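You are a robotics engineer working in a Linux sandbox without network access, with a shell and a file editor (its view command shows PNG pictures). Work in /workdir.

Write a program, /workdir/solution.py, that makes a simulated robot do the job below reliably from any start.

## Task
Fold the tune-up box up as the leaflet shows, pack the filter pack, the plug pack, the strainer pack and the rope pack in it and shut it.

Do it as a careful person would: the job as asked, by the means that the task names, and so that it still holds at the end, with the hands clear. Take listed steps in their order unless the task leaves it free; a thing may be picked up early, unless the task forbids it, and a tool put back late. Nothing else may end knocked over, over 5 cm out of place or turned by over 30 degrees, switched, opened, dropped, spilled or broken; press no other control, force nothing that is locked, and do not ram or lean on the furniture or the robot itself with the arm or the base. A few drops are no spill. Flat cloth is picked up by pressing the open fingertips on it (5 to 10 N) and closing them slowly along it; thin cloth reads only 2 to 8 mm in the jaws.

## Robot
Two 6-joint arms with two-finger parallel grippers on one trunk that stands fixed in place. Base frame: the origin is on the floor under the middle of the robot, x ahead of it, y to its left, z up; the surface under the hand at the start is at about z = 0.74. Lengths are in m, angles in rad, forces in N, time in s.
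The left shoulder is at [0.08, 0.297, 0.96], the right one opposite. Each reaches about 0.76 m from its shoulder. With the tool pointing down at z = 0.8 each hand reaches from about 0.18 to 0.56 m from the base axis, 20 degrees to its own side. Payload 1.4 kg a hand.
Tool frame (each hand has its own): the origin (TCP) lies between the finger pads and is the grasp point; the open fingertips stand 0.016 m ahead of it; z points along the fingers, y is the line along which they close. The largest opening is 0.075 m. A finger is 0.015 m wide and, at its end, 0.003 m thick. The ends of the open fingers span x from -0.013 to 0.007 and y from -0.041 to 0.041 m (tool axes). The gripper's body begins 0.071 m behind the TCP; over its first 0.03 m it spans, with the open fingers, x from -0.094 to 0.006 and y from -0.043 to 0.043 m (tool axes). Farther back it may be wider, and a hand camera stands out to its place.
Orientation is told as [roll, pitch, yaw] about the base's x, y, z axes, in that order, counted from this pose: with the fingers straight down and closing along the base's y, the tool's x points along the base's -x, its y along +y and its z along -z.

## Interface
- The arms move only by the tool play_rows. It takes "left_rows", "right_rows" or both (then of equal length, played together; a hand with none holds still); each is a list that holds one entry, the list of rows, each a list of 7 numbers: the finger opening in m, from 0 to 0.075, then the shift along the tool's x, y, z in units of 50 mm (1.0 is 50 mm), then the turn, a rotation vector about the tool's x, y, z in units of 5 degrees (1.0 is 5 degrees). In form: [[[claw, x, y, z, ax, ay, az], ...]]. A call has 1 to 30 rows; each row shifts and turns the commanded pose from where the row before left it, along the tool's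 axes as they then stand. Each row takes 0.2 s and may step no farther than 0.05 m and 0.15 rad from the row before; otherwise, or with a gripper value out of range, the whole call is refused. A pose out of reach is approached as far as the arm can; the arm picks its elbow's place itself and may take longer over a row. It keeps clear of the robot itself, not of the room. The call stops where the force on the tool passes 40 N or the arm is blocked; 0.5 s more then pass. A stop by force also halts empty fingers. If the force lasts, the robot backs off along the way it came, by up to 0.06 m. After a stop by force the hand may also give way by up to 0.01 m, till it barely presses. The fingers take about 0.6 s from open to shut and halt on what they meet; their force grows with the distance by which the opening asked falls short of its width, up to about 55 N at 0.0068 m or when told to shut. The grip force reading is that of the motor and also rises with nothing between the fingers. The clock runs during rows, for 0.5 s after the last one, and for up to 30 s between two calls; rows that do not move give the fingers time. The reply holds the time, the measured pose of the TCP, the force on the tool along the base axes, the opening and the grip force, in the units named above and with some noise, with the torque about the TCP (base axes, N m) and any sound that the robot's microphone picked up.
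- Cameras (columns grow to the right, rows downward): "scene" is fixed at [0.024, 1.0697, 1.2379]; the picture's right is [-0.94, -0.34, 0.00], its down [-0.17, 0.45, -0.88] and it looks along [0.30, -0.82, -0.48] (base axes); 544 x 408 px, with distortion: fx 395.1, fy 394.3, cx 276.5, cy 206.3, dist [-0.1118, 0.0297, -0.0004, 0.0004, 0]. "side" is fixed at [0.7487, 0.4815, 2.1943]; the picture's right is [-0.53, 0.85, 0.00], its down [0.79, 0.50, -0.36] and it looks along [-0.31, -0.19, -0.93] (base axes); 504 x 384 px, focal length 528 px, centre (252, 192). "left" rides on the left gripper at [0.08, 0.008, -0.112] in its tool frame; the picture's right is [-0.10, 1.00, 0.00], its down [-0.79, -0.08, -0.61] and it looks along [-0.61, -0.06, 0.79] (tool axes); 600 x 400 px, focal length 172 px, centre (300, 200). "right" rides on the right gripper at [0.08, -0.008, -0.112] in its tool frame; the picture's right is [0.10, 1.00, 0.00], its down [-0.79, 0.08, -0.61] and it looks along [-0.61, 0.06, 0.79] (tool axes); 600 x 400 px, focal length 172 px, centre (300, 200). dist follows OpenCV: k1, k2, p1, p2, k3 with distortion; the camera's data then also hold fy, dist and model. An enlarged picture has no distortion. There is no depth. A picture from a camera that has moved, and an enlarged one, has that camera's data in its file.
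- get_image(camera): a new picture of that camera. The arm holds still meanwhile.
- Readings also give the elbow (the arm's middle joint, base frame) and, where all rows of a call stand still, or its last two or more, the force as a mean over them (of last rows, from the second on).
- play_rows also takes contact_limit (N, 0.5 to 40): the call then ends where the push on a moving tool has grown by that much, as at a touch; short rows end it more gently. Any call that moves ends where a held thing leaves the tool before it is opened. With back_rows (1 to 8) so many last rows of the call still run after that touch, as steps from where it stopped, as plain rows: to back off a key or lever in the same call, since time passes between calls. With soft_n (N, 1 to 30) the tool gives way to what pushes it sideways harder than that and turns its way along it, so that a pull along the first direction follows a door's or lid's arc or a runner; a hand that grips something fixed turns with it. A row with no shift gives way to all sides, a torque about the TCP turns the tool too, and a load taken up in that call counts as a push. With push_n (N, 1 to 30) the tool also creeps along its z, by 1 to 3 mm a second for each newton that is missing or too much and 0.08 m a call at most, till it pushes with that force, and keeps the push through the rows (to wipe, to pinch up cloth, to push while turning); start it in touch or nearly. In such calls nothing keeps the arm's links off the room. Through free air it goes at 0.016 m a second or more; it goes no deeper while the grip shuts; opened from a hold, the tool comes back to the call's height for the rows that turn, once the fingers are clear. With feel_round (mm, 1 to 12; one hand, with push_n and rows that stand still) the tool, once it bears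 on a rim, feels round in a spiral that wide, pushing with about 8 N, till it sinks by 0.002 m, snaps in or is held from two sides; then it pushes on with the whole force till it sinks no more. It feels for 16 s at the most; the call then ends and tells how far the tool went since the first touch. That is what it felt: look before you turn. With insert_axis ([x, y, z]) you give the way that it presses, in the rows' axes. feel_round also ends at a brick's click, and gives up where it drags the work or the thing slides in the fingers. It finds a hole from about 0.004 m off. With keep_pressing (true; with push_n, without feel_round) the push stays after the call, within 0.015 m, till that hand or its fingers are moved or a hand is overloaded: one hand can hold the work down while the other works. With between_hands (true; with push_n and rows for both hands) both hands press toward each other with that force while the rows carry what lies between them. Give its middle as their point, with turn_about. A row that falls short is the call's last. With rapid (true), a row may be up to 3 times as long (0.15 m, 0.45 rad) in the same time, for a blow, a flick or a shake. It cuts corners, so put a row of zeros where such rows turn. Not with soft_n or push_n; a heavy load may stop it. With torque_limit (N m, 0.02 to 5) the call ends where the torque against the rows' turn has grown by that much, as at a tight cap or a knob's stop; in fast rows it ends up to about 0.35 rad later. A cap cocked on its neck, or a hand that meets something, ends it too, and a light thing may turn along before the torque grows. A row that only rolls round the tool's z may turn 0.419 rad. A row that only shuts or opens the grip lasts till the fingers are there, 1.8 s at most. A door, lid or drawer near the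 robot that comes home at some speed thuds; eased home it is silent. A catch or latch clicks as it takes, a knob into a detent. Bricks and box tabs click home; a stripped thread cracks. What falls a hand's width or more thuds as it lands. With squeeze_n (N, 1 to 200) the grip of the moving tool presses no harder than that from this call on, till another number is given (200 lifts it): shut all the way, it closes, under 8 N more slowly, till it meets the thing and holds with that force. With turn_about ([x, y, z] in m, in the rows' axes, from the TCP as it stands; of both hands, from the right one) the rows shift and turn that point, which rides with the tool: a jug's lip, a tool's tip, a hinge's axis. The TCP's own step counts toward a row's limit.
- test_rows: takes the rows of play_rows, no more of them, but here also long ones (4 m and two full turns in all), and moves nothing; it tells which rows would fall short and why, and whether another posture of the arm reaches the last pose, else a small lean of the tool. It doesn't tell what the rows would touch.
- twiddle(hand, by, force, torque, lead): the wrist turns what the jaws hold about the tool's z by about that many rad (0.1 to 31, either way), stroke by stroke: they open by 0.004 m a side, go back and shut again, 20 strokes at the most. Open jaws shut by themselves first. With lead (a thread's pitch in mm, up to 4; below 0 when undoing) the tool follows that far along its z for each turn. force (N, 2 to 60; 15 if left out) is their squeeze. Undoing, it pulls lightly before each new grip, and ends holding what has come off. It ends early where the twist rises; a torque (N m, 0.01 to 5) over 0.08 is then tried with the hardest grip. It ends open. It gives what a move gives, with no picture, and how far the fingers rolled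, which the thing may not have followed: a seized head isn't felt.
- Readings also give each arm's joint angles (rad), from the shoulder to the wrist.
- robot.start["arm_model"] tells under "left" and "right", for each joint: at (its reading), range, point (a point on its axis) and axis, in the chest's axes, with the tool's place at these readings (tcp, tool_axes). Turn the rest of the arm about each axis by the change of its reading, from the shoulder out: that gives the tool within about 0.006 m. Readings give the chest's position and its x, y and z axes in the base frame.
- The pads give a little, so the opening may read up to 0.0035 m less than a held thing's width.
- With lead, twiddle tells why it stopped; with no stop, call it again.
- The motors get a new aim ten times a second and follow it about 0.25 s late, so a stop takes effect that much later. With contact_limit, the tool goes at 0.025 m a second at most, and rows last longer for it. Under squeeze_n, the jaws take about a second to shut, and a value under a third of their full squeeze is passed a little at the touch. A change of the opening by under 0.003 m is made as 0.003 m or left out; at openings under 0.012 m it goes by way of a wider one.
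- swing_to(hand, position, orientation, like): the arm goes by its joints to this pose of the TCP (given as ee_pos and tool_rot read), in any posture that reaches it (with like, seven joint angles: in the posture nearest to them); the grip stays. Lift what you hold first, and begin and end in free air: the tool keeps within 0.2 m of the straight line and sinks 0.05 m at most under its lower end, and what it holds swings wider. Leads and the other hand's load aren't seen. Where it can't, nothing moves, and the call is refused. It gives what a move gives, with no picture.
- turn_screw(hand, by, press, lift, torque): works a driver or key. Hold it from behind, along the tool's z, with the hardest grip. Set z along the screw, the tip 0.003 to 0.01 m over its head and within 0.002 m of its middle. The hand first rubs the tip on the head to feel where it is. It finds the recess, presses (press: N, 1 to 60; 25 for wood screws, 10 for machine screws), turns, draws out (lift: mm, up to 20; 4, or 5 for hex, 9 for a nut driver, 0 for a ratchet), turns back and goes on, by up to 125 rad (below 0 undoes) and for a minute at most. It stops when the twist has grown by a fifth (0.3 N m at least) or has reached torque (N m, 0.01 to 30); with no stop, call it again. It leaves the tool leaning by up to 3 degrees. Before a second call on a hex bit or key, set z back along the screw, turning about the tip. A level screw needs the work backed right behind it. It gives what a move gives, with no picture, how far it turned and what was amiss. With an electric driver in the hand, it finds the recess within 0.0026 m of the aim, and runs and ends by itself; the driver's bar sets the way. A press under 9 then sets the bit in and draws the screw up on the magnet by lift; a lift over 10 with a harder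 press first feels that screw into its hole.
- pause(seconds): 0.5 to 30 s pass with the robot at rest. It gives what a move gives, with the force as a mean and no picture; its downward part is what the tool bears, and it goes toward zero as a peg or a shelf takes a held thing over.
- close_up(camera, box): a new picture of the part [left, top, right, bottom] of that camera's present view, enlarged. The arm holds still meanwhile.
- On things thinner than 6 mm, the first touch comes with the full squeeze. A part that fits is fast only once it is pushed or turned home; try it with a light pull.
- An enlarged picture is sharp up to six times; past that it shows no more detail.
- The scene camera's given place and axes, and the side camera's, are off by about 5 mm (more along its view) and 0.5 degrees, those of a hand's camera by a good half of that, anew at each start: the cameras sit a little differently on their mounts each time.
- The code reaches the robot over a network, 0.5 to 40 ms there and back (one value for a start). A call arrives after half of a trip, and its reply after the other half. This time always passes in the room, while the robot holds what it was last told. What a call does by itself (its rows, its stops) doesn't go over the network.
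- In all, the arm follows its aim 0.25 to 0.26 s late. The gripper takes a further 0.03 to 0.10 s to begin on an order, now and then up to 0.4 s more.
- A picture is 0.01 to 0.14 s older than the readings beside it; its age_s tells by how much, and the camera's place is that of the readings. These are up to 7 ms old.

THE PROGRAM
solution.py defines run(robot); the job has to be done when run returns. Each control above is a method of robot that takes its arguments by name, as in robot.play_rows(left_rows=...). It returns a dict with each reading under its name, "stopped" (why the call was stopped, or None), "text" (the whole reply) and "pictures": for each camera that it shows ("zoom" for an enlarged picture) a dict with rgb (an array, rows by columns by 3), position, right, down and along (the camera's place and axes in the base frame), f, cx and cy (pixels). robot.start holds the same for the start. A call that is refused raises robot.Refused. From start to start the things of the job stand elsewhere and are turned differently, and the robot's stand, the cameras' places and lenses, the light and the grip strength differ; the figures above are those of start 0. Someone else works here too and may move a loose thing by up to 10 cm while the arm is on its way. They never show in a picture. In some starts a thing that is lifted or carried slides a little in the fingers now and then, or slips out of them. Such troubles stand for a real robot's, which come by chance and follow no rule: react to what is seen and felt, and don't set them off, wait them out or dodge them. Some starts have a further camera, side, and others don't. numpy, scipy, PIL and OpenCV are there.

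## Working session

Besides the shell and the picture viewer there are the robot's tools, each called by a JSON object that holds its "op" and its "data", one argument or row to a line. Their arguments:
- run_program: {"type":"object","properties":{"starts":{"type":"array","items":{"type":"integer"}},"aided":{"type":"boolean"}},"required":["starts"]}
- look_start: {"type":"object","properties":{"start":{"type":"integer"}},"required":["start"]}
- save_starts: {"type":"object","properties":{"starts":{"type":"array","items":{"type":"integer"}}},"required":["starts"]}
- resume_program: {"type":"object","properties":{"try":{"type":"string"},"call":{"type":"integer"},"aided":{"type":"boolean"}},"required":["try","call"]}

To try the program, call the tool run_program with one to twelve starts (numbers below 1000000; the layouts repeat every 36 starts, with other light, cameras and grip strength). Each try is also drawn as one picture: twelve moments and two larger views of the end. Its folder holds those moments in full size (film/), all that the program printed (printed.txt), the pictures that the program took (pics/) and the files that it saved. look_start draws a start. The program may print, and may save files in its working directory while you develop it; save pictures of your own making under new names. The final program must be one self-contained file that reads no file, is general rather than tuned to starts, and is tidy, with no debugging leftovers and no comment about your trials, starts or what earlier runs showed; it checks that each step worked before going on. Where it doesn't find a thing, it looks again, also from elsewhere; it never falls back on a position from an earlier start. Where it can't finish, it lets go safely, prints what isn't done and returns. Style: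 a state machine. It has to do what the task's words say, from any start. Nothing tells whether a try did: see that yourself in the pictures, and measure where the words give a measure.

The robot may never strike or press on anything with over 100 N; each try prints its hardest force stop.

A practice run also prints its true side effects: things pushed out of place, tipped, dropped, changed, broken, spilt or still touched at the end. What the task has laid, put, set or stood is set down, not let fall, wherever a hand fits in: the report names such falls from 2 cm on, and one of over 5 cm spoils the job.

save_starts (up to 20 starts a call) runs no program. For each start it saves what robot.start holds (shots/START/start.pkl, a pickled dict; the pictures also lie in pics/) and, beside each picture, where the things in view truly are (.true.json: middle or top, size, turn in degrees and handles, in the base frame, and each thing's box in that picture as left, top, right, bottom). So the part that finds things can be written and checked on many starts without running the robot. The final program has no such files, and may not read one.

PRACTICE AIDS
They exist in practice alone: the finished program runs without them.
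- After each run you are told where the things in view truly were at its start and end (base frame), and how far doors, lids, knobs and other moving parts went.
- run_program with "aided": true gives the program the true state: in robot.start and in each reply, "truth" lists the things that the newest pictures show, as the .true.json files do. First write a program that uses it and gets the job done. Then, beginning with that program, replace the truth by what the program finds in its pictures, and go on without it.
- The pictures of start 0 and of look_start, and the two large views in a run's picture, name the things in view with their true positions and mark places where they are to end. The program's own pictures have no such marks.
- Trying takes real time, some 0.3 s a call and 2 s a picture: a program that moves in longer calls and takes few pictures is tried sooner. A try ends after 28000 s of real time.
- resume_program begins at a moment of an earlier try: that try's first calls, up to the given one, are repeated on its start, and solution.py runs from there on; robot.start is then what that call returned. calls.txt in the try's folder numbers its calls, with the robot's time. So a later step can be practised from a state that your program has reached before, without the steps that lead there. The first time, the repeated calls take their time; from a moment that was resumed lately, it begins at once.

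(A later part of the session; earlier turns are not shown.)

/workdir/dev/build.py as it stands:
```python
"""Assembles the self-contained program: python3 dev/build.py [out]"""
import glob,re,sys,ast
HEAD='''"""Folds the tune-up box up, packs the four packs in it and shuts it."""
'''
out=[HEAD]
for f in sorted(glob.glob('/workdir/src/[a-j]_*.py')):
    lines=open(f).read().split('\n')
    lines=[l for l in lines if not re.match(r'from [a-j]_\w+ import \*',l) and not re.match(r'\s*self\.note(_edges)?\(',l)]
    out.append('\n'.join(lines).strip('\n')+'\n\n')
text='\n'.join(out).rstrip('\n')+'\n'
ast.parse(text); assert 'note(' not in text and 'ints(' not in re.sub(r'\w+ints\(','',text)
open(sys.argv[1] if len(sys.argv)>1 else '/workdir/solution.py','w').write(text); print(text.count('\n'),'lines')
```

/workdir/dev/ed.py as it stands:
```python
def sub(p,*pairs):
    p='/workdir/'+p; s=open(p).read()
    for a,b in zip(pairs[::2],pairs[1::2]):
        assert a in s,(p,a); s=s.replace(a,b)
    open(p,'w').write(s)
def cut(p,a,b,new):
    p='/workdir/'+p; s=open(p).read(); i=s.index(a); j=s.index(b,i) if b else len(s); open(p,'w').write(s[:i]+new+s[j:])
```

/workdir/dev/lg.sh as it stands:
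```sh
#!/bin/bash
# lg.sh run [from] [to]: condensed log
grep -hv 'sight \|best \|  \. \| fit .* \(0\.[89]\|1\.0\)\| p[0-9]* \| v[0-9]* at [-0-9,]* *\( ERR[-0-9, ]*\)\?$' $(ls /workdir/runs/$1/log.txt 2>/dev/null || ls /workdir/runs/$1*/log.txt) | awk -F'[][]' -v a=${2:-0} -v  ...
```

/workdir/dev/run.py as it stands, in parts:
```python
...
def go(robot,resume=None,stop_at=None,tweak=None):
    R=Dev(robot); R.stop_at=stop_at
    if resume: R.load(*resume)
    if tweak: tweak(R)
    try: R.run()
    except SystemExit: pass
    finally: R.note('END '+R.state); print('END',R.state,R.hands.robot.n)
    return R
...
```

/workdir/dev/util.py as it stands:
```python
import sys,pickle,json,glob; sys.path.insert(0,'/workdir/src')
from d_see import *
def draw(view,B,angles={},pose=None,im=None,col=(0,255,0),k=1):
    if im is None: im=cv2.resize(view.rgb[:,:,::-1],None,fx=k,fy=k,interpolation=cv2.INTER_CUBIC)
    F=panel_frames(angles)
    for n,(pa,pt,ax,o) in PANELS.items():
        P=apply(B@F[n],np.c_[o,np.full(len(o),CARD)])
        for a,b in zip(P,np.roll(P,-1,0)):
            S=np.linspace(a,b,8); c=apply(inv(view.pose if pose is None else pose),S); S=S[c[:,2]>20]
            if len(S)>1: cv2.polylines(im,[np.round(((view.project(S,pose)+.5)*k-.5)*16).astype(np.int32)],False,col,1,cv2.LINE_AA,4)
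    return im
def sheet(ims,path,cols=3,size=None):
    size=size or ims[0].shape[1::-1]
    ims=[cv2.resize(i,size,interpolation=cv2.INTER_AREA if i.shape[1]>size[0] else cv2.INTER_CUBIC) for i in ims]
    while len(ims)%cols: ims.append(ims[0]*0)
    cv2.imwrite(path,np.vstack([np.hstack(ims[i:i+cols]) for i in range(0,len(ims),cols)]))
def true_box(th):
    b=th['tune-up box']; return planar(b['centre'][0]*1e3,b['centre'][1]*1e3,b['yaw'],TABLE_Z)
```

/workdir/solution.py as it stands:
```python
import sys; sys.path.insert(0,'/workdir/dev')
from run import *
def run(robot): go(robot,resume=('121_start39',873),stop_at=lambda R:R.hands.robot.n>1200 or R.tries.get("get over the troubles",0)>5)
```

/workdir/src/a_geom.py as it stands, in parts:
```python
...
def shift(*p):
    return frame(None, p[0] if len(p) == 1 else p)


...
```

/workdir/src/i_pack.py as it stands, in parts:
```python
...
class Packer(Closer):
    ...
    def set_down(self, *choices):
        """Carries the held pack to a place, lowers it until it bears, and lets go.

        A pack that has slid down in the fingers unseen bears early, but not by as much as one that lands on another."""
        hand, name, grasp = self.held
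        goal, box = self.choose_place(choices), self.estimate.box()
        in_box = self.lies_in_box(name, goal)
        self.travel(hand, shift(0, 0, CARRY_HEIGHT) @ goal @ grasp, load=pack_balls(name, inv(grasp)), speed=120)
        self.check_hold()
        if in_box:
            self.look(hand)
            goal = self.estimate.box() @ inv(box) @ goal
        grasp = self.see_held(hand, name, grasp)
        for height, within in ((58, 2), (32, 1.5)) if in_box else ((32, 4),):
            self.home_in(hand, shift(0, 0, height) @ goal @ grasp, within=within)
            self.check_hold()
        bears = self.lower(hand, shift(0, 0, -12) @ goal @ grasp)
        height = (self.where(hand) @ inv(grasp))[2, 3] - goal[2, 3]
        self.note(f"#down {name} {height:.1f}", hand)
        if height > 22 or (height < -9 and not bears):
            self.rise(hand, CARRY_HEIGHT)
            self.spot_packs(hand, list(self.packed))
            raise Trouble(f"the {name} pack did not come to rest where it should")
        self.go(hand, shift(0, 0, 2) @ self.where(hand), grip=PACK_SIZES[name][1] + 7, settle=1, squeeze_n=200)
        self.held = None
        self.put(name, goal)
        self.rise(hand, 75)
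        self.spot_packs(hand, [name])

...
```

```bash
cd /workdir; W=200 dev/lg.sh 122_start39 873 1000 | head -70
```

```text
[873] 1390s == pack {F=90 R=78 I=100 B=36 T=56 nS=91 nFE=90 nBE=88 nW=91 fS=89 fFE=90 fBE=84 fW=92} <moved 0,0,0>
[875] 1394s held strainer -11,0,-3 0,0,0 1.6 0.58
[877] 1398s    !! stopped in row 2 (left hand): the force changed by as much as was asked; the c | l -4,-299,12 F=1,0,1 g=27.2/14N
[878] 1399s tried | l -1,-301,10 F=-4,6,5 g=27.2/14N
[878] 1399s down strainer 3.7 | l -1,-301,10 F=-4,6,5 g=27.2/14N
[881] 1402s == pack
[889] 1423s took strainer | r -3,-302,5 F=2,0,0 g=27.2/14N
[890] 1425s == pack
[894] 1433s held strainer 5,1,-10 0,0,0 0.5 0.53
[901] 1442s down strainer -9.0 | r -52,48,8 F=0,1,4 g=27.2/13N
[906] 1443s RECOVER the strainer pack did not come to rest where it should
[913] 1446s == pack
[917] 1451s held strainer 5,1,-9 0,0,0 0.5 0.53
[922] 1458s down strainer -8.8 | r -49,51,7 F=-4,-4,8 g=27.2/14N
[926] 1460s == pack
[931] 1472s pressed | r 286,-236,20 F=-1,-1,5 g=0.0/39N
[932] 1476s pulled | r 141,-260,22 F=3,1,2 g=0.0/39N
[935] 1479s == pack
[940] 1488s took rope | r 143,-258,8 F=-1,0,1 g=49.3/8N
[941] 1489s == pack
[944] 1494s held rope 4,0,-8 0,0,0 2.3 0.58
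[948] 1500s    !! stopped in row 2 (right hand): the force changed by as much as was asked; the  | r 37,36,13 F=-1,-2,0 g=49.3/8N
[949] 1501s tried | r 37,37,11 F=3,3,5 g=49.3/8N
[949] 1501s down rope 1.5 | r 37,37,11 F=3,3,5 g=49.3/8N
[952] 1503s == pack
[952] 1503s == shut_lid
[959] 1514s touched 3 | r 0,-83,57 F=-1,-3,7 g=0.0/41N
[960] 1515s pressed | r -1,-85,56 F=2,0,9 g=0.0/41N
[960] 1515s holding | r -1,-85,56 F=2,0,9 g=0.0/41N
[964] 1526s swept {B=90 L=50 fBE=90} | l 1,51,90 F=1,0,4 g=0.0/38N
[966] 1534s taken {L=62 nBE=90} | l 1,53,89 F=-1,0,2 g=0.0/39N | r -1,-59,120 F=1,1,1 g=48.3/0N
[967] 1537s backed | l -1,93,37 F=1,0,-1 g=0.0/39N | r -1,-59,120 F=1,1,1 g=48.3/0N
[968] 1539s tuck 63 85 x=0,0,0 {L=68 T=69} | l -1,93,37 F=2,1,0 g=0.0/39N | r -2,-60,109 F=1,0,1 g=40.3/1N
[969] 1540s tuck 63 85 x=0,4,3 {B=88 T=71} | l -1,94,37 F=0,2,-1 g=0.0/39N | r -2,-57,112 F=-3,-3,1 g=40.3/1N
[970] 1541s tuck 63 85 x=-1,6,3 | l 0,94,37 F=-2,1,0 g=0.0/38N | r -1,-56,111 F=-2,-2,1 g=40.3/0N
[971] 1543s tuck 64 102 x=-2,7,4 {B=86 L=74 T=86} | l 0,96,37 F=-2,2,-1 g=0.0/39N | r -1,-55,104 F=2,-2,1 g=35.5/1N
[972] 1544s tuck 64 102 x=-4,9,7 {T=88} | l 1,95,36 F=-2,4,1 g=0.0/39N | r 0,-53,109 F=-1,-4,-1 g=35.5/1N
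[973] 1544s tuck 64 102 x=-6,9,7 {T=90} | l 0,94,36 F=3,5,0 g=0.0/39N | r 0,-52,108 F=-1,-5,1 g=35.5/1N
[974] 1546s tuck 66 113 x=-8,9,6 {T=105} | l 0,94,36 F=0,4,-2 g=0.0/39N | r 0,-52,102 F=0,-5,2 g=31.8/1N
[975] 1547s tuck 72 113 x=-8,9,6 {L=79 T=110} | l 0,94,36 F=1,4,-3 g=0.0/38N | r 0,-55,87 F=-1,-4,1 g=31.8/1N
[976] 1548s tuck 72 113 x=-9,8,7 | l 0,94,36 F=0,6,-3 g=0.0/39N | r 0,-55,87 F=-1,-4,3 g=31.8/1N
[977] 1549s tuck 77 110 x=-9,8,7 {L=83} <moved 2,1,1> | l 0,94,36 F=0,6,-2 g=0.0/39N | r 2,-58,75 F=-1,-3,2 g=31.8/1N
[978] 1550s tuck 77 110 x=-10,7,7 | l 0,94,37 F=0,4,-3 g=0.0/39N | r 1,-58,75 F=1,-4,0 g=31.8/1N
[979] 1551s tuck 77 110 x=-11,6,8 | l 0,93,37 F=0,4,-2 g=0.0/39N | r 1,-59,75 F=1,-3,0 g=31.8/1N
[980] 1553s press 78 {L=80 T=92} <moved -1,-5,0> | l 1,94,37 F=1,0,1 g=0.0/39N | r 0,-66,77 F=-3,-1,2 g=45.0/0N
[981] 1555s press 80 {L=83} | l 1,94,37 F=-1,0,1 g=0.0/39N | r 0,-72,79 F=-2,-1,0 g=52.0/0N
[982] 1556s press 86 {B=87 L=89 T=90} | l 1,94,37 F=0,0,1 g=0.0/39N | r -1,-74,67 F=-1,-2,1 g=52.0/0N
[983] 1557s press 91 {L=93 T=87} | l 1,94,37 F=0,-1,2 g=0.0/39N | r -1,-76,56 F=0,0,1 g=52.0/0N
[984] 1563s home | r -1,-76,56 F=0,0,2 g=52.0/0N
[987] 1567s == check_lid
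[993] 1589s    v194 at 373,26,2 B=91/88 L=95/94 T=84/86
[993] 1589s END done
```

```bash
cd /workdir; python3 - <<'E'
import sys; sys.path.insert(0,'dev')
from ed import *
sub('src/i_pack.py','shift(0, 0, -12) @ goal @ grasp)','shift(0, 0, -20) @ goal @ grasp)','height < -9 and not bears','height < -17 and not bears')
E
python3 dev/build.py; python3 -m pyflakes solution.py 2>&1 | head; sed -n 1,360p solution.py
```

```text
2617 lines
python3.13: No module named pyflakes
"""Folds the tune-up box up, packs the four packs in it and shuts it."""

import contextlib
import itertools
import math
import re

import cv2
import numpy as np
from scipy import ndimage, optimize
from scipy.spatial import distance
from scipy.spatial.transform import Rotation

# Lengths are in mm and angles in degrees everywhere; the robot's units appear only in Robot calls.

X, Y, Z = np.eye(3)
TOOL_DOWN = np.diag([-1.0, 1.0, -1.0])
HANDS = ("left", "right")
TIP = 16.0                      # the fingertips lie this far ahead of the TCP
OPEN = 75.0


class Trouble(Exception):
    """A step did not work."""


class NoRoom(Trouble):
    """The arms can't do a step where the things now stand."""


class GiveUp(Exception):
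    """A step has been tried too often."""


def unit(v):
    v = np.asarray(v, float)
    return v / np.linalg.norm(v)


def wrap(angle, period=360.0):
    return (angle + period / 2) % period - period / 2


def sind(a):
    return math.sin(math.radians(a))


def cosd(a):
    return math.cos(math.radians(a))


def heading(v):
    return math.degrees(math.atan2(v[1], v[0]))


def rot(axis, angle):
    x, y, z = unit(axis)
    k = np.array([[0, -z, y], [z, 0, -x], [-y, x, 0]])
    return np.eye(3) + sind(angle) * k + (1 - cosd(angle)) * k @ k


def rotvec(R):
    return np.degrees(Rotation.from_matrix(R).as_rotvec())


def from_rotvec(v):
    return Rotation.from_rotvec(np.radians(v)).as_matrix()


def frame(R=None, p=(0, 0, 0)):
    T = np.eye(4)
    if R is not None:
        T[:3, :3] = R
    T[:3, 3] = p
    return T


def shift(*p):
    return frame(None, p[0] if len(p) == 1 else p)


def inv(T):
    return frame(T[:3, :3].T, -T[:3, :3].T @ T[:3, 3])


def apply(T, points):
    return np.asarray(points, float) @ T[:3, :3].T + T[:3, 3]


def turn_about(point, axis, angle):
    R = rot(axis, angle)
    return frame(R, point - R @ np.asarray(point, float))


def planar(x, y, yaw, z=0.0):
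    return frame(rot(Z, yaw), (x, y, z))


def blend(A, B, s):
    turn = from_rotvec(s * rotvec(A[:3, :3].T @ B[:3, :3]))
    return frame(A[:3, :3] @ turn, (1 - s) * A[:3, 3] + s * B[:3, 3])


def apart(A, B):
    """Distance and angle between two poses."""
    return np.linalg.norm(A[:3, 3] - B[:3, 3]), np.linalg.norm(rotvec(A[:3, :3].T @ B[:3, :3]))


def aim(along, camera_side):
    """Tool orientation with the fingers pointing along one direction and the camera toward another."""
    z = unit(along)
    x = unit(np.asarray(camera_side, float) - z * np.dot(z, camera_side))
    return np.column_stack([x, np.cross(z, x), z])


def tip_pose(R, point, tip=(0, 0, TIP)):
    """The TCP pose that puts a given point of the fingers on a point."""
    return frame(R, np.asarray(point, float) - R @ np.asarray(tip, float))


# ---------------------------------------------------------------- arms

JOINT_LOW = np.array([-148.0, -88.0, 2.0, -88.0, 2.0, -118.0])
JOINT_HIGH = np.array([173.0, 118.0, 175.0, 88.0, 178.0, 118.0])
SHOULDER_Z = 960.0
UPPER_ARM, FOREARM, FOREARM_SLOPE = 264.0, math.hypot(245, 60), math.atan2(60, 245)
WRIST_IN_TOOL = np.array([-44.0, 0.0, -166.3])
JOINT_STIFFNESS = np.array([4.0, 7.0, 5.5, 0.3, 0.3, 0.17])     # N m per degree


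def side_of(hand):
    return 1.0 if hand == "left" else -1.0


def arm_base(hand):
    return np.array([60.0, 300.0 * side_of(hand), SHOULDER_Z])


def posture(hand, T):
    """Joint angles for a TCP pose, the margin to the nearest joint limit, and points along the arm."""
    s = side_of(hand)
    wrist = apply(T, WRIST_IN_TOOL)
    d = wrist - arm_base(hand)
    yaw = heading(d)
    plane = rot(Z, yaw)
    R = plane.T @ T[:3, :3]
    pitch = math.atan2(-R[0, 2], -R[2, 2])
    roll = math.degrees(math.asin(max(-1.0, min(1.0, R[1, 2]))))
    rest = (rot(Y, math.degrees(pitch)) @ rot(X, roll)).T @ R @ TOOL_DOWN
    spin = heading(rest[:, 0])
    r = math.hypot(d[0], d[1]) - 20 + 74 * math.sin(pitch)
    h = d[2] + 74 * math.cos(pitch)
    span = math.hypot(r, h)
    spare = UPPER_ARM + FOREARM - span
    span = min(max(span, 30.0), UPPER_ARM + FOREARM - 1e-6)
    upper = math.atan2(h, r) + math.acos((UPPER_ARM ** 2 + span ** 2 - FOREARM ** 2) / (2 * UPPER_ARM * span))
    er, eh = UPPER_ARM * math.cos(upper), UPPER_ARM * math.sin(upper)
    fore = math.degrees(FOREARM_SLOPE - math.atan2(h - eh, r - er))
    q2 = 90 - math.degrees(upper)
    q = np.array([-s * yaw, q2, 90 + fore - q2, 90 + math.degrees(pitch) - fore, 90 + s * roll, s * spin])
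    margin = min(np.min(q - JOINT_LOW), np.min(JOINT_HIGH - q), spare)
    points = [arm_base(hand) + plane @ (20 + a, 0, b) for a, b in ((0, 0), (er, eh), (r, h))] + [wrist]
    return q, margin, np.array(points)


def true_pose(hand, q, errors=np.zeros(27)):
    """The TCP pose for joint readings, given the arm's errors: 6 joint offsets, then 7 link shifts."""
    s = side_of(hand)
    q = q + errors[:6]
    links = ((rot(Z, -s * q[0]), arm_base(hand)), (rot(Y, q[1]), (20, 0, 0)), (rot(Y, q[2] - 90), (0, 0, 264)),
             (rot(Y, q[3] - 90), (245, 0, 60)), (rot(X, s * (q[4] - 90)), (0, 0, -74)),
             (rot(Z, s * q[5]), (0, 0, 0)), (TOOL_DOWN, (-44, 0, -166.3)))
    T = np.eye(4)
    for (R, p), off in zip(links, errors[6:].reshape(7, 3)):
        T = T @ frame(R, p + off)
    return T


def joint_give(hand, q, point):
    """How far each joint gives way per newton along x, y and z at a point of the tool."""
    here = apply(true_pose(hand, q), point)
    levers = np.array([apply(true_pose(hand, q + 0.01 * e), point) - here for e in np.eye(6)]) / math.radians(10)
    return levers / JOINT_STIFFNESS[:, None]


def camera_mount(hand):
    s = side_of(hand)
    axes = np.array([[-0.0978 * s, -0.7866, -0.6096], [0.9952, -0.0773 * s, -0.0599 * s], [0, -0.6126, 0.7904]])
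    return frame(Rotation.from_matrix(axes).as_matrix(), (79.8, 7.8 * s, -112.0))


def cuboid(xs, ys, zs):
    return np.array([(x, y, z) for x in xs for y in ys for z in zs], float)


CORNERS = cuboid((-1, 1), (-1, 1), (-1, 1))


def rod(a, b, radius):
    along = unit(np.subtract(b, a))
    across = unit(np.cross(along, X if abs(along[0]) < 0.8 else Y))
    ring = np.array([rot(along, k * 45) @ across for k in range(8)]) * radius * 1.05
    return np.vstack([a + ring, b + ring])


def gripper_parts(hand, gap):
    """Convex pieces of the gripper in the tool frame."""
    levels = ((TIP, -5, 3), (-14, -35, 7.5), (-42, -64, 19), (-52, -100, 23), (-65, -100, 23))
    parts = []
    for s in (-1, 1):
        rings = [cuboid((x, 7), (s * gap / 2, s * (gap / 2 + t)), (z,)) for z, x, t in levels]
        parts += [np.vstack(pair) for pair in zip(rings, rings[1:])]
    y = 8 * side_of(hand)
    return parts + [cuboid((-97, 7), (-43, 43), (-90, -65)), rod((-44, 0, -90), (-44, 0, -200), 29),
                    cuboid((68, 98), (y - 12, y + 12), (-135, -105)), rod((-20, 0, -122), (75, y, -124), 6)]


def arm_parts(hand, T):
    """Convex pieces of the arm in the base frame."""
    shoulder, elbow, forearm_end, wrist = posture(hand, T)[2]
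    outward = unit(np.cross(T[:3, 2], np.cross(Z, wrist - shoulder)))
    return [rod(shoulder, elbow, 42), rod(elbow, forearm_end, 45), rod(forearm_end, wrist, 40),
            rod(wrist, wrist + 72 * outward, 32), rod(forearm_end, wrist + 55 * outward, 32)]


def build_finger_balls():
    """Balls (x, distance from the pad, z, radius) that fill one finger."""
    balls = []
    for depth in (1.5, 6, 11, 17, 24, 31, 39, 48, 58, 70):
        radius = np.interp(depth, (0, 30, 58, 68), (3, 7.5, 19, 23)) / 2
        back = np.interp(depth, (0, 58, 68), (-5, -64, -100)) + radius
        count = math.ceil((7 - radius - back) / max(5, 1.3 * radius)) + 1
        balls += [(x, radius, TIP - depth, radius) for x in np.linspace(back, 7 - radius, count)]
    return np.array(balls)


FINGER_BALLS = build_finger_balls()
PALM_BALLS = np.array([(x, y, -78, 14) for x in (-84, -64, -44, -24, -6) for y in (-30, -10, 10, 30)]
                      + [(-44, 0, -z, 30) for z in (105, 125, 145, 166)]
                      + [(83, 0, -120, 24), (50, 0, -123, 12), (25, 0, -123, 12), (0, 0, -122, 12)], float)


def finger_balls(T, gap):
    x, y, z, radius = FINGER_BALLS.T
    centres = np.vstack([np.c_[x, s * (gap / 2 + y), z] for s in (-1, 1)])
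    return np.c_[apply(T, centres), np.tile(radius, 2)]


def arm_balls(T, joints):
    """Balls (centre, radius) round the gripper's body and the arm, in the base frame."""
    shoulder, elbow, forearm_end, wrist = joints
    outward = unit(np.cross(T[:3, 2], np.cross(Z, wrist - shoulder)))
    arm = [(*forearm_end, 52), (*(wrist + 65 * outward), 38), (*((forearm_end + wrist) / 2 + 58 * outward), 34)]
    arm += [(*(forearm_end + s * (elbow - forearm_end)), 36) for s in (0.2, 0.4, 0.6, 0.8)]
    return np.vstack([np.c_[apply(T, PALM_BALLS[:, :3]), PALM_BALLS[:, 3]], arm])


class Hands:
    """Moves the two tools through absolute poses and keeps track of what they were told."""

    def __init__(self, robot):
        self.robot = robot
        self.reply = robot.start
        self.told = {h: self.pose(h) for h in HANDS}
        self.grip = {h: OPEN for h in HANDS}
        self.heard_click = False

    def pose(self, hand):
        R = Rotation.from_euler("xyz", self.reply[hand + "_tool_rot"]).as_matrix() @ TOOL_DOWN
        return frame(R, 1000 * np.array(self.reply[hand + "_ee_pos"]))

    def force(self, hand):
        return np.array(self.reply[hand + "_contact_force"], float)

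    def gap(self, hand):
        return 1000 * self.reply[hand + "_finger_gap"]

    def move(self, paths, speed=150.0, turn=35.0, grips=None, settle=0, **options):
        """Follows the waypoints {hand: [pose, ...]}, with one opening for all of them or one for each.

        Two hands pass their waypoints together. Card that slides out of open fingers doesn't end the move.
        Returns why the robot stopped early, or None.
        """
        step, twist = min(0.2 * speed, 45.0), min(0.2 * turn, 8.0)
        count = max(1, *(len(p) for p in paths.values()))
        stops, openings = {}, {}
        for h, path in paths.items():
            stops[h] = [self.told[h], *path]
            stops[h] += stops[h][-1:] * (count - len(path))
            wanted = (grips or {}).get(h, self.grip[h])
            openings[h] = [self.grip[h], *wanted] if np.ndim(wanted) else [wanted] * (count + 1)
        marks = []
        for i in range(count):
            legs = [apart(*s[i:i + 2]) for s in stops.values()]
            n = max(1, math.ceil(max(max(d / step, a / twist) for d, a in legs) - 1e-6))
            marks += [(i, (k + 1) / n) for k in range(n)]
        marks += marks[-1:] * settle
        for first in range(0, len(marks), 30):
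            tracks, rows = {}, {}
            for h in paths:
                part = marks[first:first + 30]
                tracks[h] = [self.told[h]] + [blend(*stops[h][i:i + 2], s) for i, s in part]
                widths = [np.clip(np.interp(s, (0, 1), openings[h][i:i + 2]), 0, OPEN) for i, s in part]
                rows[h + "_rows"] = [[self._row(*leg) for leg in zip(widths, tracks[h], tracks[h][1:])]]
                self.grip[h] = float(widths[-1])
            self.reply = self.robot.play_rows(**rows, **options)
            self.heard_click |= "click" in str(self.reply.get("heard"))
            stopped = self.reply["stopped"] or ("out of reach" if "out of reach" in self.reply["text"] else None)
            for h, track in tracks.items():
                self.told[h] = self._told_after(h, track, stopped)
            slip = re.search(r"row (\d+) \((\w+) hand\).*left the tool", stopped or "")
            if slip and self.grip[slip[2]] > 0:
                i = part[min(int(slip[1]), len(part)) - 1][0]
                return self.move({h: stops[h][i + 1:] for h in paths}, speed, turn,
                                 {h: openings[h][i + 1:] for h in paths}, settle, **options)
            if stopped:
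                return stopped
        return None

    @staticmethod
    def _row(width, A, B):
        step = inv(A) @ B
        return [float(width) / 1000] + (step[:3, 3] / 50).tolist() + (rotvec(step[:3, :3]) / 5).tolist()

    def _told_after(self, hand, track, stopped):
        if not stopped:
            return track[-1]
        here = self.pose(hand)
        if "row's line" not in stopped and (stopped != "out of reach" or np.linalg.norm(self.force(hand)) < 6):
            return here
        fine = [blend(a, b, s) for a, b in zip(track, track[1:]) for s in np.linspace(0, 1, 21)]
        return min(fine, key=lambda T: np.dot(apart(T, here), (1.0, 0.5)))

    def go(self, hand, *poses, grip=None, **options):
        return self.move({hand: list(poses)}, grips=None if grip is None else {hand: grip}, **options)

    def set_grip(self, hand, width, **options):
        return self.go(hand, grip=width, settle=1, **options)

    def pause(self, seconds):
        self.reply = self.robot.pause(seconds=seconds)

    def picture(self, camera, box=None):
        """A picture; a hand's camera takes it again as long as the arm is still creeping."""
        for _ in range(4):
            if box is None:
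                picture = self.robot.get_image(camera=camera)["pictures"][camera]
            else:
                picture = self.robot.close_up(camera=camera, box=[int(round(b)) for b in box])["pictures"]["zoom"]
            if camera not in HANDS or math.dist(1000 * np.array(picture["position"]),
                                                (self.pose(camera) @ camera_mount(camera))[:3, 3]) < 2.5:
                break
            self.pause(0.5)
        return picture


# ---------------------------------------------------------------- the box

CARD = 3.0
FLUTE = 7.65
```

{"op": "run_program", "data": {
  "starts": [72,77,81,85],
  "aided": false
}}

```text
start 72: the program ran to its end; ended at 1505 s after 950 calls; force stops 0; side effects: none; picture: runs/123_start72/film.png
truly, at the start (base frame, m): tune-up box middle [0.415, 0.329, 0.741], turned 22.0 degrees; filter pack middle [0.283, -0.048, 0.753], turned -109.0 degrees; tune-up box inside top [0.414, 0.331, 0.743], turned 22.0 degrees; plug pack middle [0.28, 0.083, 0.752], turned 173.0 degrees; strainer pack middle [0.492, 0.034, 0.754], turned -161.0 degrees; rope pack middle [0.626, -0.037, 0.752], turned -42.0 degrees; tune-up box left side middle [0.301, 0.283, 0.741], turned to 0.0 degrees (shut 90.0, open 0.0); tune-up box back wall middle [0.373, 0.434, 0.741], turned to -0.0 degrees (shut 90.0, open 0.0); tune-up box left back ear middle [0.259, 0.387, 0.741], turned to 0.0 degrees (shut 90.0, open 0.0); tune-up box front wall middle [0.458, 0.224, 0.741], turned to -0.0 degrees (shut 90.0, open 0.0); tune-up box left front ear middle [0.343, 0.179, 0.741], turned to -0.0 degrees (shut 90.0, open 0.0); tune-up box wall top middle [0.469, 0.197, 0.741], turned to -0.0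 degrees (shut 90.0, open 0.0); tune-up box right side middle [0.529, 0.376, 0.741], turned to 0.0 degrees (shut 90.0, open 0.0); tune-up box inner wall middle [0.48, 0.169, 0.741], turned to -0.0 degrees (shut 90.0, open 0.0); tune-up box right back ear middle [0.487, 0.48, 0.741], turned to 0.0 degrees (shut 90.0, open 0.0); tune-up box lid middle [0.332, 0.534, 0.741], turned to 0.0 degrees (shut 90.0, open 0.0)
truly, at the end (base frame, m): tune-up box middle [0.374, -0.026, 0.741], turned 3.0 degrees; filter pack middle [0.403, -0.054, 0.756], turned -177.0 degrees; tune-up box inside top [0.374, -0.025, 0.743], turned 3.0 degrees; plug pack middle [0.319, -0.051, 0.755], turned 93.0 degrees; strainer pack middle [0.334, 0.02, 0.757], turned -178.0 degrees; rope pack middle [0.414, 0.014, 0.755], turned 2.0 degrees; tune-up box left front ear middle [0.312, -0.113, 0.768], turned to 89.6 degrees (shut 90.0, open 0.0); tune-up box wall top middle [0.379, -0.11, 0.795], turned to 82.1 degrees (shut 90.0, open 0.0); tune-up box front wall middle [0.379, -0.113, 0.768], turned to 89.5 degrees (shut 90.0, open 0.0); tune-up box inner wall middle [0.378, -0.106, 0.769], turned to 97.0 degrees (shut 90.0, open 0.0); tune-up box lid flap middle [0.378, -0.101, 0.773], turned to 87.6 degrees (shut 90.0, open 0.0); tune-up box left back ear middle [0.303, 0.054, 0.768], turned to 89.5 degrees (shut 90.0, open 0.0); tune-up box right front ear middle [0.446, -0.106, 0.768], turned to 89.6 degrees (shut 90.0, open 0.0); tune-up box back wall middle [0.37, 0.061, 0.768], turned to 87.6 degrees (shut 90.0, open 0.0); tune-up box left side middle [0.278, -0.031, 0.768], turned to 90.1 degrees (shut 90.0, open 0.0); tune-up box left lid wing middle [0.284, -0.027, 0.774], turned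 to 93.5 degrees (shut 90.0, open 0.0)
truly, parts that move: tune-up box left side turns from 90 (shut) to 0 (open) degrees: 0 at the start, 0 to 134.4 on the way, 90.1 at the end; tune-up box back wall turns from 90 (shut) to 0 (open) degrees: -0 at the start, -0.5 to 90.5 on the way, 87.6 at the end; tune-up box left back ear turns from 90 (shut) to 0 (open) degrees: 0 at the start, -0.2 to 138.6 on the way, 89.5 at the end; tune-up box front wall turns from 90 (shut) to 0 (open) degrees: -0 at the start, -0.1 to 91 on the way, 89.5 at the end; tune-up box left front ear turns from 90 (shut) to 0 (open) degrees: -0 at the start, -0.2 to 138.4 on the way, 89.6 at the end; tune-up box wall top turns from 90 (shut) to 0 (open) degrees: -0 at the start, -0 to 82.3 on the way, 82.1 at the end; tune-up box right side turns from 90 (shut) to 0 (open) degrees: 0 at the start, 0 to 136 on the way, 89.2 at the end; tune-up box inner wall turns from 90 (shut) to 0 (open) degrees: -0 at the start, -0.1 to 122.1 on the way, 97 at the end
The box is folded, packed and shut.

start 77: the program ran to its end; ended at 749 s after 501 calls; force stops 0; side effects: none; picture: runs/123_start77/film.png
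truly, at the start (base frame, m): tune-up box middle [0.534, 0.224, 0.741], turned 19.0 degrees; filter pack middle [0.471, -0.102, 0.753], turned 166.0 degrees; tune-up box inside top [0.533, 0.226, 0.743], turned 19.0 degrees; plug pack middle [0.592, -0.051, 0.752], turned -124.0 degrees; strainer pack middle [0.389, -0.009, 0.754], turned -49.0 degrees; rope pack middle [0.728, -0.019, 0.752], turned 1.0 degrees; tune-up box left side middle [0.417, 0.184, 0.741], turned to 0.0 degrees (shut 90.0, open 0.0); tune-up box left back ear middle [0.381, 0.291, 0.741], turned to 0.0 degrees (shut 90.0, open 0.0); tune-up box left front ear middle [0.454, 0.078, 0.741], turned to -0.0 degrees (shut 90.0, open 0.0); tune-up box left lid wing middle [0.354, 0.4, 0.741], turned to 0.0 degrees (shut 90.0, open 0.0); tune-up box back wall middle [0.497, 0.331, 0.741], turned to -0.0 degrees (shut 90.0, open 0.0); tune-up box front wall middle [0.57, 0.117, 0.741], turned to -0.0 degrees (shut 90.0, open 0.0); tune-up box wall top middle [0.58, 0.089, 0.741], turned to -0.0 degrees (shut 90.0, open 0.0); tune-up box inner wall middle [0.59, 0.061, 0.741], turned to -0.0 degrees (shut 90.0, open 0.0); tune-up box lid middle [0.462, 0.433, 0.741], turned to 0.0 degrees (shut 90.0, open 0.0)
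truly, at the end (base frame, m): tune-up box middle [0.492, 0.172, 0.742], turned 18.0 degrees; filter pack middle [0.551, -0.446, 0.753], turned -179.0 degrees; tune-up box inside top [0.491, 0.174, 0.743], turned 18.0 degrees; plug pack middle [0.423, -0.45, 0.752], turned -179.0 degrees; strainer pack middle [0.394, -0.374, 0.754], turned 0.0 degrees; rope pack middle [0.728, -0.019, 0.752], turned 1.0 degrees; tune-up box left lid wing middle [0.317, 0.353, 0.741], turned to -0.0 degrees (shut 90.0, open 0.0); tune-up box left back ear middle [0.341, 0.243, 0.742], turned to 0.0 degrees (shut 90.0, open 0.0); tune-up box lid flap middle [0.394, 0.482, 0.742], turned to 0.0 degrees (shut 90.0, open 0.0); tune-up box lid middle [0.425, 0.383, 0.742], turned to -0.0 degrees (shut 90.0, open 0.0); tune-up box back wall middle [0.458, 0.28, 0.742], turned to 0.0 degrees (shut 90.0, open 0.0); tune-up box left side middle [0.375, 0.135, 0.742], turned to 0.0 degrees (shut 90.0, open 0.0); tune-up box right lid wing middle [0.532, 0.421, 0.742], turned to 0.0 degrees (shut 90.0, open 0.0); tune-up box right back ear middle [0.575, 0.317, 0.742], turned to 0.2 degrees (shut 90.0, open 0.0); tune-up box left front ear middle [0.409, 0.028, 0.742], turned to 0.0 degrees (shut 90.0, open 0.0); tune-up box right side middle [0.609, 0.209, 0.742], turned to 0.0 degrees (shut 90.0, open 0.0)
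truly, parts that move: tune-up box left side turns from 90 (shut) to 0 (open) degrees: 0 at the start, 0 to 0 on the way, 0 at the end; tune-up box left back ear turns from 90 (shut) to 0 (open) degrees: 0 at the start, 0 to 0 on the way, 0 at the end; tune-up box left front ear turns from 90 (shut) to 0 (open) degrees: -0 at the start, -0 to -0 on the way, 0 at the end; tune-up box left lid wing turns from 90 (shut) to 0 (open) degrees: 0 at the start, 0 to 0 on the way, -0 at the end; tune-up box back wall turns from 90 (shut) to 0 (open) degrees: -0 at the start, -0 to -0 on the way, 0 at the end; tune-up box front wall turns from 90 (shut) to 0 (open) degrees: -0 at the start, -0 to 0.1 on the way, 0 at the end; tune-up box wall top turns from 90 (shut) to 0 (open) degrees: -0 at the start, -0 to -0 on the way, -0 at the end; tune-up box inner wall turns from 90 (shut) to 0 (open) degrees: -0 at the start, -0 to -0 on the way, -0 at the end
Not done: stopped at 'raise sides' (can't fold the far side).

start 81: the program ran to its end; ended at 1455 s after 877 calls; force stops 0; side effects: none; picture: runs/123_start81/film.png
truly, at the start (base frame, m): tune-up box middle [0.43, 0.15, 0.741], turned -16.0 degrees; filter pack middle [0.3, -0.176, 0.753], turned 85.0 degrees; tune-up box inside top [0.431, 0.152, 0.743], turned -16.0 degrees; plug pack middle [0.404, -0.249, 0.752], turned 180.0 degrees; strainer pack middle [0.418, -0.309, 0.754], turned -3.0 degrees; rope pack middle [0.634, -0.11, 0.752], turned -145.0 degrees; tune-up box left front ear middle [0.281, 0.076, 0.741], turned to -0.0 degrees (shut 90.0, open 0.0); tune-up box left side middle [0.312, 0.184, 0.741], turned to 0.0 degrees (shut 90.0, open 0.0); tune-up box front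 wall middle [0.4, 0.041, 0.741], turned to -0.0 degrees (shut 90.0, open 0.0); tune-up box wall top middle [0.391, 0.013, 0.741], turned to -0.0 degrees (shut 90.0, open 0.0); tune-up box inner wall middle [0.383, -0.016, 0.741], turned to -0.0 degrees (shut 90.0, open 0.0); tune-up box left back ear middle [0.342, 0.292, 0.741], turned to 0.0 degrees (shut 90.0, open 0.0); tune-up box right front ear middle [0.518, 0.009, 0.741], turned to -0.0 degrees (shut 90.0, open 0.0); tune-up box back wall middle [0.461, 0.259, 0.741], turned to -0.0 degrees (shut 90.0, open 0.0); tune-up box right side middle [0.549, 0.117, 0.741], turned to 0.0 degrees (shut 90.0, open 0.0); tune-up box right back ear middle [0.579, 0.225, 0.741], turned to 0.0 degrees (shut 90.0, open 0.0)
truly, at the end (base frame, m): tune-up box middle [0.375, 0.009, 0.741], turned 1.0 degrees; filter pack middle [0.4, -0.02, 0.756], turned 1.0 degrees; tune-up box inside top [0.375, 0.01, 0.743], turned 1.0 degrees; plug pack middle [0.318, -0.017, 0.755], turned -89.0 degrees; strainer pack middle [0.337, 0.056, 0.757], turned 1.0 degrees; rope pack middle [0.416, 0.047, 0.755], turned -179.0 degrees; tune-up box left back ear middle [0.307, 0.091, 0.768], turned to 89.5 degrees (shut 90.0, open 0.0); tune-up box left front ear middle [0.31, -0.076, 0.768], turned to 89.6 degrees (shut 90.0, open 0.0); tune-up box back wall middle [0.373, 0.096, 0.768], turned to 87.6 degrees (shut 90.0, open 0.0); tune-up box wall top middle [0.377, -0.075, 0.795], turned to 84.0 degrees (shut 90.0, open 0.0); tune-up box front wall middle [0.377, -0.078, 0.768], turned to 89.5 degrees (shut 90.0, open 0.0); tune-up box inner wall middle [0.377, -0.071, 0.769], turned to 95.2 degrees (shut 90.0, open 0.0); tune-up box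 lid flap middle [0.376, -0.067, 0.771], turned to 87.0 degrees (shut 90.0, open 0.0); tune-up box right back ear middle [0.441, 0.093, 0.768], turned to 89.6 degrees (shut 90.0, open 0.0); tune-up box right front ear middle [0.444, -0.074, 0.768], turned to 89.6 degrees (shut 90.0, open 0.0); tune-up box left lid wing middle [0.283, 0.011, 0.773], turned to 90.6 degrees (shut 90.0, open 0.0)
truly, parts that move: tune-up box left front ear turns from 90 (shut) to 0 (open) degrees: -0 at the start, -0.9 to 138.6 on the way, 89.6 at the end; tune-up box left side turns from 90 (shut) to 0 (open) degrees: 0 at the start, 0 to 134.9 on the way, 90.5 at the end; tune-up box front wall turns from 90 (shut) to 0 (open) degrees: -0 at the start, -0.1 to 91.2 on the way, 89.5 at the end; tune-up box wall top turns from 90 (shut) to 0 (open) degrees: -0 at the start, -0 to 84.2 on the way, 84 at the end; tune-up box inner wall turns from 90 (shut) to 0 (open) degrees: -0 at the start, -0 to 122 on the way, 95.2 at the end; tune-up box left back ear turns from 90 (shut) to 0 (open) degrees: 0 at the start, -0.9 to 143.8 on the way, 89.5 at the end; tune-up box right front ear turns from 90 (shut) to 0 (open) degrees: -0 at the start, -6.7 to 149.4 on the way, 89.6 at the end; tune-up box back wall turns from 90 (shut) to 0 (open) degrees: -0 at the start, -0.4 to 90.5 on the way, 87.6 at the end
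The box is folded, packed and shut.

start 85: the program ran to its end; ended at 1563 s after 980 calls; force stops 0; side effects: none; picture: runs/123_start85/film.png
truly, at the start (base frame, m): tune-up box middle [0.435, 0.094, 0.741], turned 2.0 degrees; filter pack middle [0.673, 0.027, 0.753], turned 166.0 degrees; tune-up box inside top [0.435, 0.096, 0.743], turned 2.0 degrees; plug pack middle [0.634, -0.219, 0.752], turned -56.0 degrees; strainer pack middle [0.417, -0.169, 0.754], turned -113.0 degrees; rope pack middle [0.519, -0.177, 0.752], turned -71.0 degrees; tune-up box left side middle [0.312, 0.091, 0.741], turned to 0.0 degrees (shut 90.0, open 0.0); tune-up box left back ear middle [0.31, 0.204, 0.741], turned to 0.0 degrees (shut 90.0, open 0.0); tune-up box left front ear middle [0.315, -0.021, 0.741], turned to -0.0 degrees (shut 90.0, open 0.0); tune-up box back wall middle [0.432, 0.208, 0.741], turned to -0.0 degrees (shut 90.0, open 0.0); tune-up box left lid wing middle [0.317, 0.316, 0.741], turned to 0.0 degrees (shut 90.0, open 0.0); tune-up box front wall middle [0.438, -0.019, 0.741], turned to -0.0 degrees (shut 90.0, open 0.0); tune-up box wall top middle [0.439, -0.049, 0.741], turned to -0.0 degrees (shut 90.0, open 0.0); tune-up box lid middle [0.43, 0.316, 0.741], turned to 0.0 degrees (shut 90.0, open 0.0); tune-up box inner wall middle [0.44, -0.078, 0.741], turned to -0.0 degrees (shut 90.0, open 0.0); tune-up box right side middle [0.559, 0.098, 0.741], turned to 0.0 degrees (shut 90.0, open 0.0)
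truly, at the end (base frame, m): tune-up box middle [0.385, -0.041, 0.741], turned 1.0 degrees; filter pack middle [0.412, -0.067, 0.756], turned -178.0 degrees; tune-up box inside top [0.385, -0.039, 0.743], turned 1.0 degrees; plug pack middle [0.339, -0.068, 0.755], turned 92.0 degrees; strainer pack middle [0.355, 0.009, 0.757], turned -179.0 degrees; rope pack middle [0.428, -0.005, 0.755], turned -179.0 degrees; tune-up box left front ear middle [0.32, -0.126, 0.768], turned to 89.6 degrees (shut 90.0, open 0.0); tune-up box wall top middle [0.387, -0.124, 0.795], turned to 87.5 degrees (shut 90.0, open 0.0); tune-up box front wall middle [0.387, -0.128, 0.768], turned to 89.5 degrees (shut 90.0, open 0.0); tune-up box inner wall middle [0.387, -0.12, 0.769], turned to 91.8 degrees (shut 90.0, open 0.0); tune-up box lid flap middle [0.387, -0.116, 0.768], turned to 85.9 degrees (shut 90.0, open 0.0); tune-up box right front ear middle [0.454, -0.123, 0.768], turned to 89.6 degrees (shut 90.0, open 0.0); tune-up box left back ear middle [0.316, 0.041, 0.768], turned to 89.5 degrees (shut 90.0, open 0.0); tune-up box left side middle [0.289, -0.043, 0.768], turned to 90.2 degrees (shut 90.0, open 0.0); tune-up box left lid wing middle [0.294, -0.039, 0.772], turned to 91.9 degrees (shut 90.0, open 0.0); tune-up box back wall middle [0.383, 0.047, 0.768], turned to 87.7 degrees (shut 90.0, open 0.0)
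truly, parts that move: tune-up box left side turns from 90 (shut) to 0 (open) degrees: 0 at the start, 0 to 135.8 on the way, 90.2 at the end; tune-up box left back ear turns from 90 (shut) to 0 (open) degrees: 0 at the start, -1.9 to 144.6 on the way, 89.5 at the end; tune-up box left front ear turns from 90 (shut) to 0 (open) degrees: -0 at the start, -1.8 to 140.8 on the way, 89.6 at the end; tune-up box back wall turns from 90 (shut) to 0 (open) degrees: -0 at the start, -0 to 90.5 on the way, 87.7 at the end; tune-up box left lid wing turns from 90 (shut) to 0 (open) degrees: 0 at the start, 0 to 155.6 on the way, 91.9 at the end; tune-up box front wall turns from 90 (shut) to 0 (open) degrees: -0 at the start, -0.1 to 91.2 on the way, 89.5 at the end; tune-up box wall top turns from 90 (shut) to 0 (open) degrees: -0 at the start, -0 to 88.6 on the way, 87.5 at the end; tune-up box lid turns from 90 (shut) to 0 (open) degrees: 0 at the start, -1.3 to 93.9 on the way, 93.9 at the end
make_room: the arm was stopped on its way: stopped in row 16 (right hand): the held thing left the tool; the commanded pose is now the measured one
The box is folded, packed and shut.
```

View /workdir/runs/123_start77/film.png

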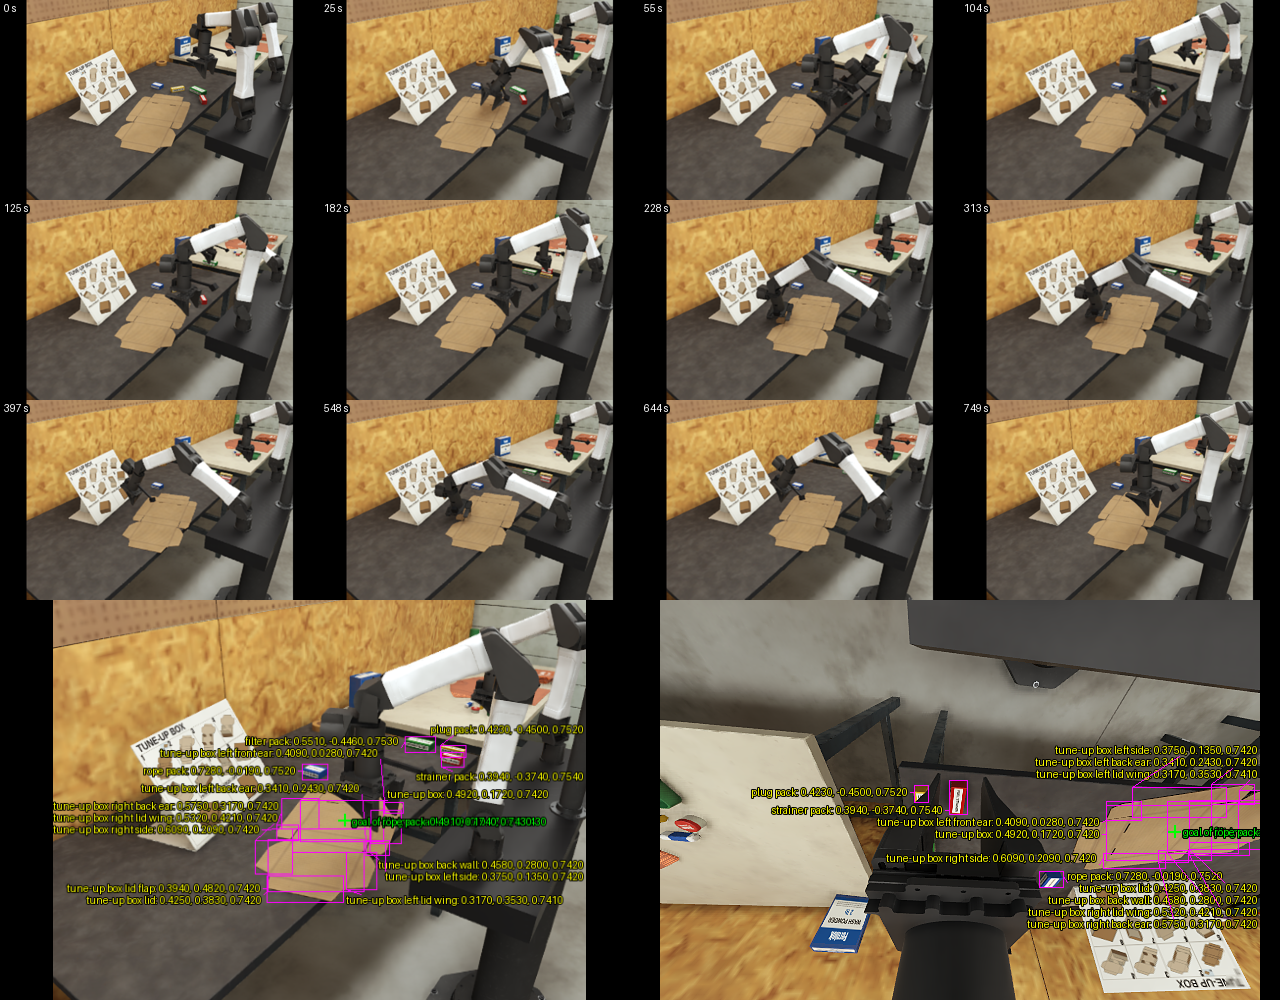

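```bash
cd /workdir; cp solution.py dev/solution_123.py; ls runs/123_start77 runs/123_start77/film; sed -n 225,300p runs/123_start77/calls.txt | cut -c1-160; cat > solution.py <<'E'
import sys; sys.path.insert(0,'/workdir/dev')
from run import *
def run(robot): go(robot,stop_at=lambda R:R.tries.get("fold the far side",0)>3 or R.state=="turn_ears")
E
```

```text
runs/123_start77:
calls.txt
film
film.png
pics
printed.txt
solution.py

runs/123_start77/film:
00_0s.png
01_25s.png
02_55s.png
03_104s.png
04_125s.png
05_182s.png
06_228s.png
07_313s.png
08_397s.png
09_548s.png
10_644s.png
11_749s.png
225 352.2 s play_rows
226 353.2 s play_rows
227 354.1 s play_rows
228 355.0 s play_rows
229 356.0 s play_rows
230 356.9 s play_rows
231 357.8 s play_rows
232 358.7 s play_rows
233 359.7 s play_rows
234 360.6 s play_rows
235 361.5 s play_rows
236 367.7 s play_rows
237 369.2 s play_rows
238 370.1 s play_rows
239 371.6 s play_rows
240 372.7 s play_rows
241 373.7 s play_rows
242 374.6 s play_rows
243 375.8 s play_rows
244 381.3 s pause
245 384.0 s play_rows
246 385.4 s play_rows
247 386.3 s play_rows
248 388.6 s play_rows
249 388.6 s get_image
250 388.7 s close_up
251 396.6 s play_rows
252 396.6 s get_image
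253 398.2 s play_rows
254 399.1 s play_rows
255 400.0 s play_rows
256 401.0 s play_rows
257 402.5 s play_rows
258 404.8 s play_rows
259 405.8 s play_rows
260 407.1 s play_rows
261 407.1 s get_image
262 407.1 s close_up
263 412.9 s play_rows
264 413.0 s get_image
265 414.1 s play_rows
266 415.6 s play_rows
267 416.7 s play_rows
268 417.7 s play_rows
269 419.2 s play_rows
270 420.1 s play_rows
271 421.0 s play_rows
272 422.0 s play_rows
273 422.9 s play_rows
274 423.8 s play_rows
275 424.7 s play_rows
276 425.7 s play_rows
277 426.6 s play_rows
278 427.5 s play_rows
279 430.7 s play_rows
280 432.0 s play_rows
281 433.5 s play_rows
282 434.4 s play_rows
283 435.4 s play_rows
284 436.3 s play_rows
285 437.2 s play_rows
286 438.2 s play_rows
287 443.7 s pause
288 446.6 s play_rows
289 447.9 s play_rows
290 448.9 s play_rows
291 451.2 s play_rows
292 451.2 s get_image
293 451.3 s close_up
294 452.8 s play_rows
295 452.9 s get_image
296 454.0 s play_rows
297 455.5 s play_rows
298 456.6 s play_rows
299 458.4 s play_rows
300 459.3 s play_rows
```

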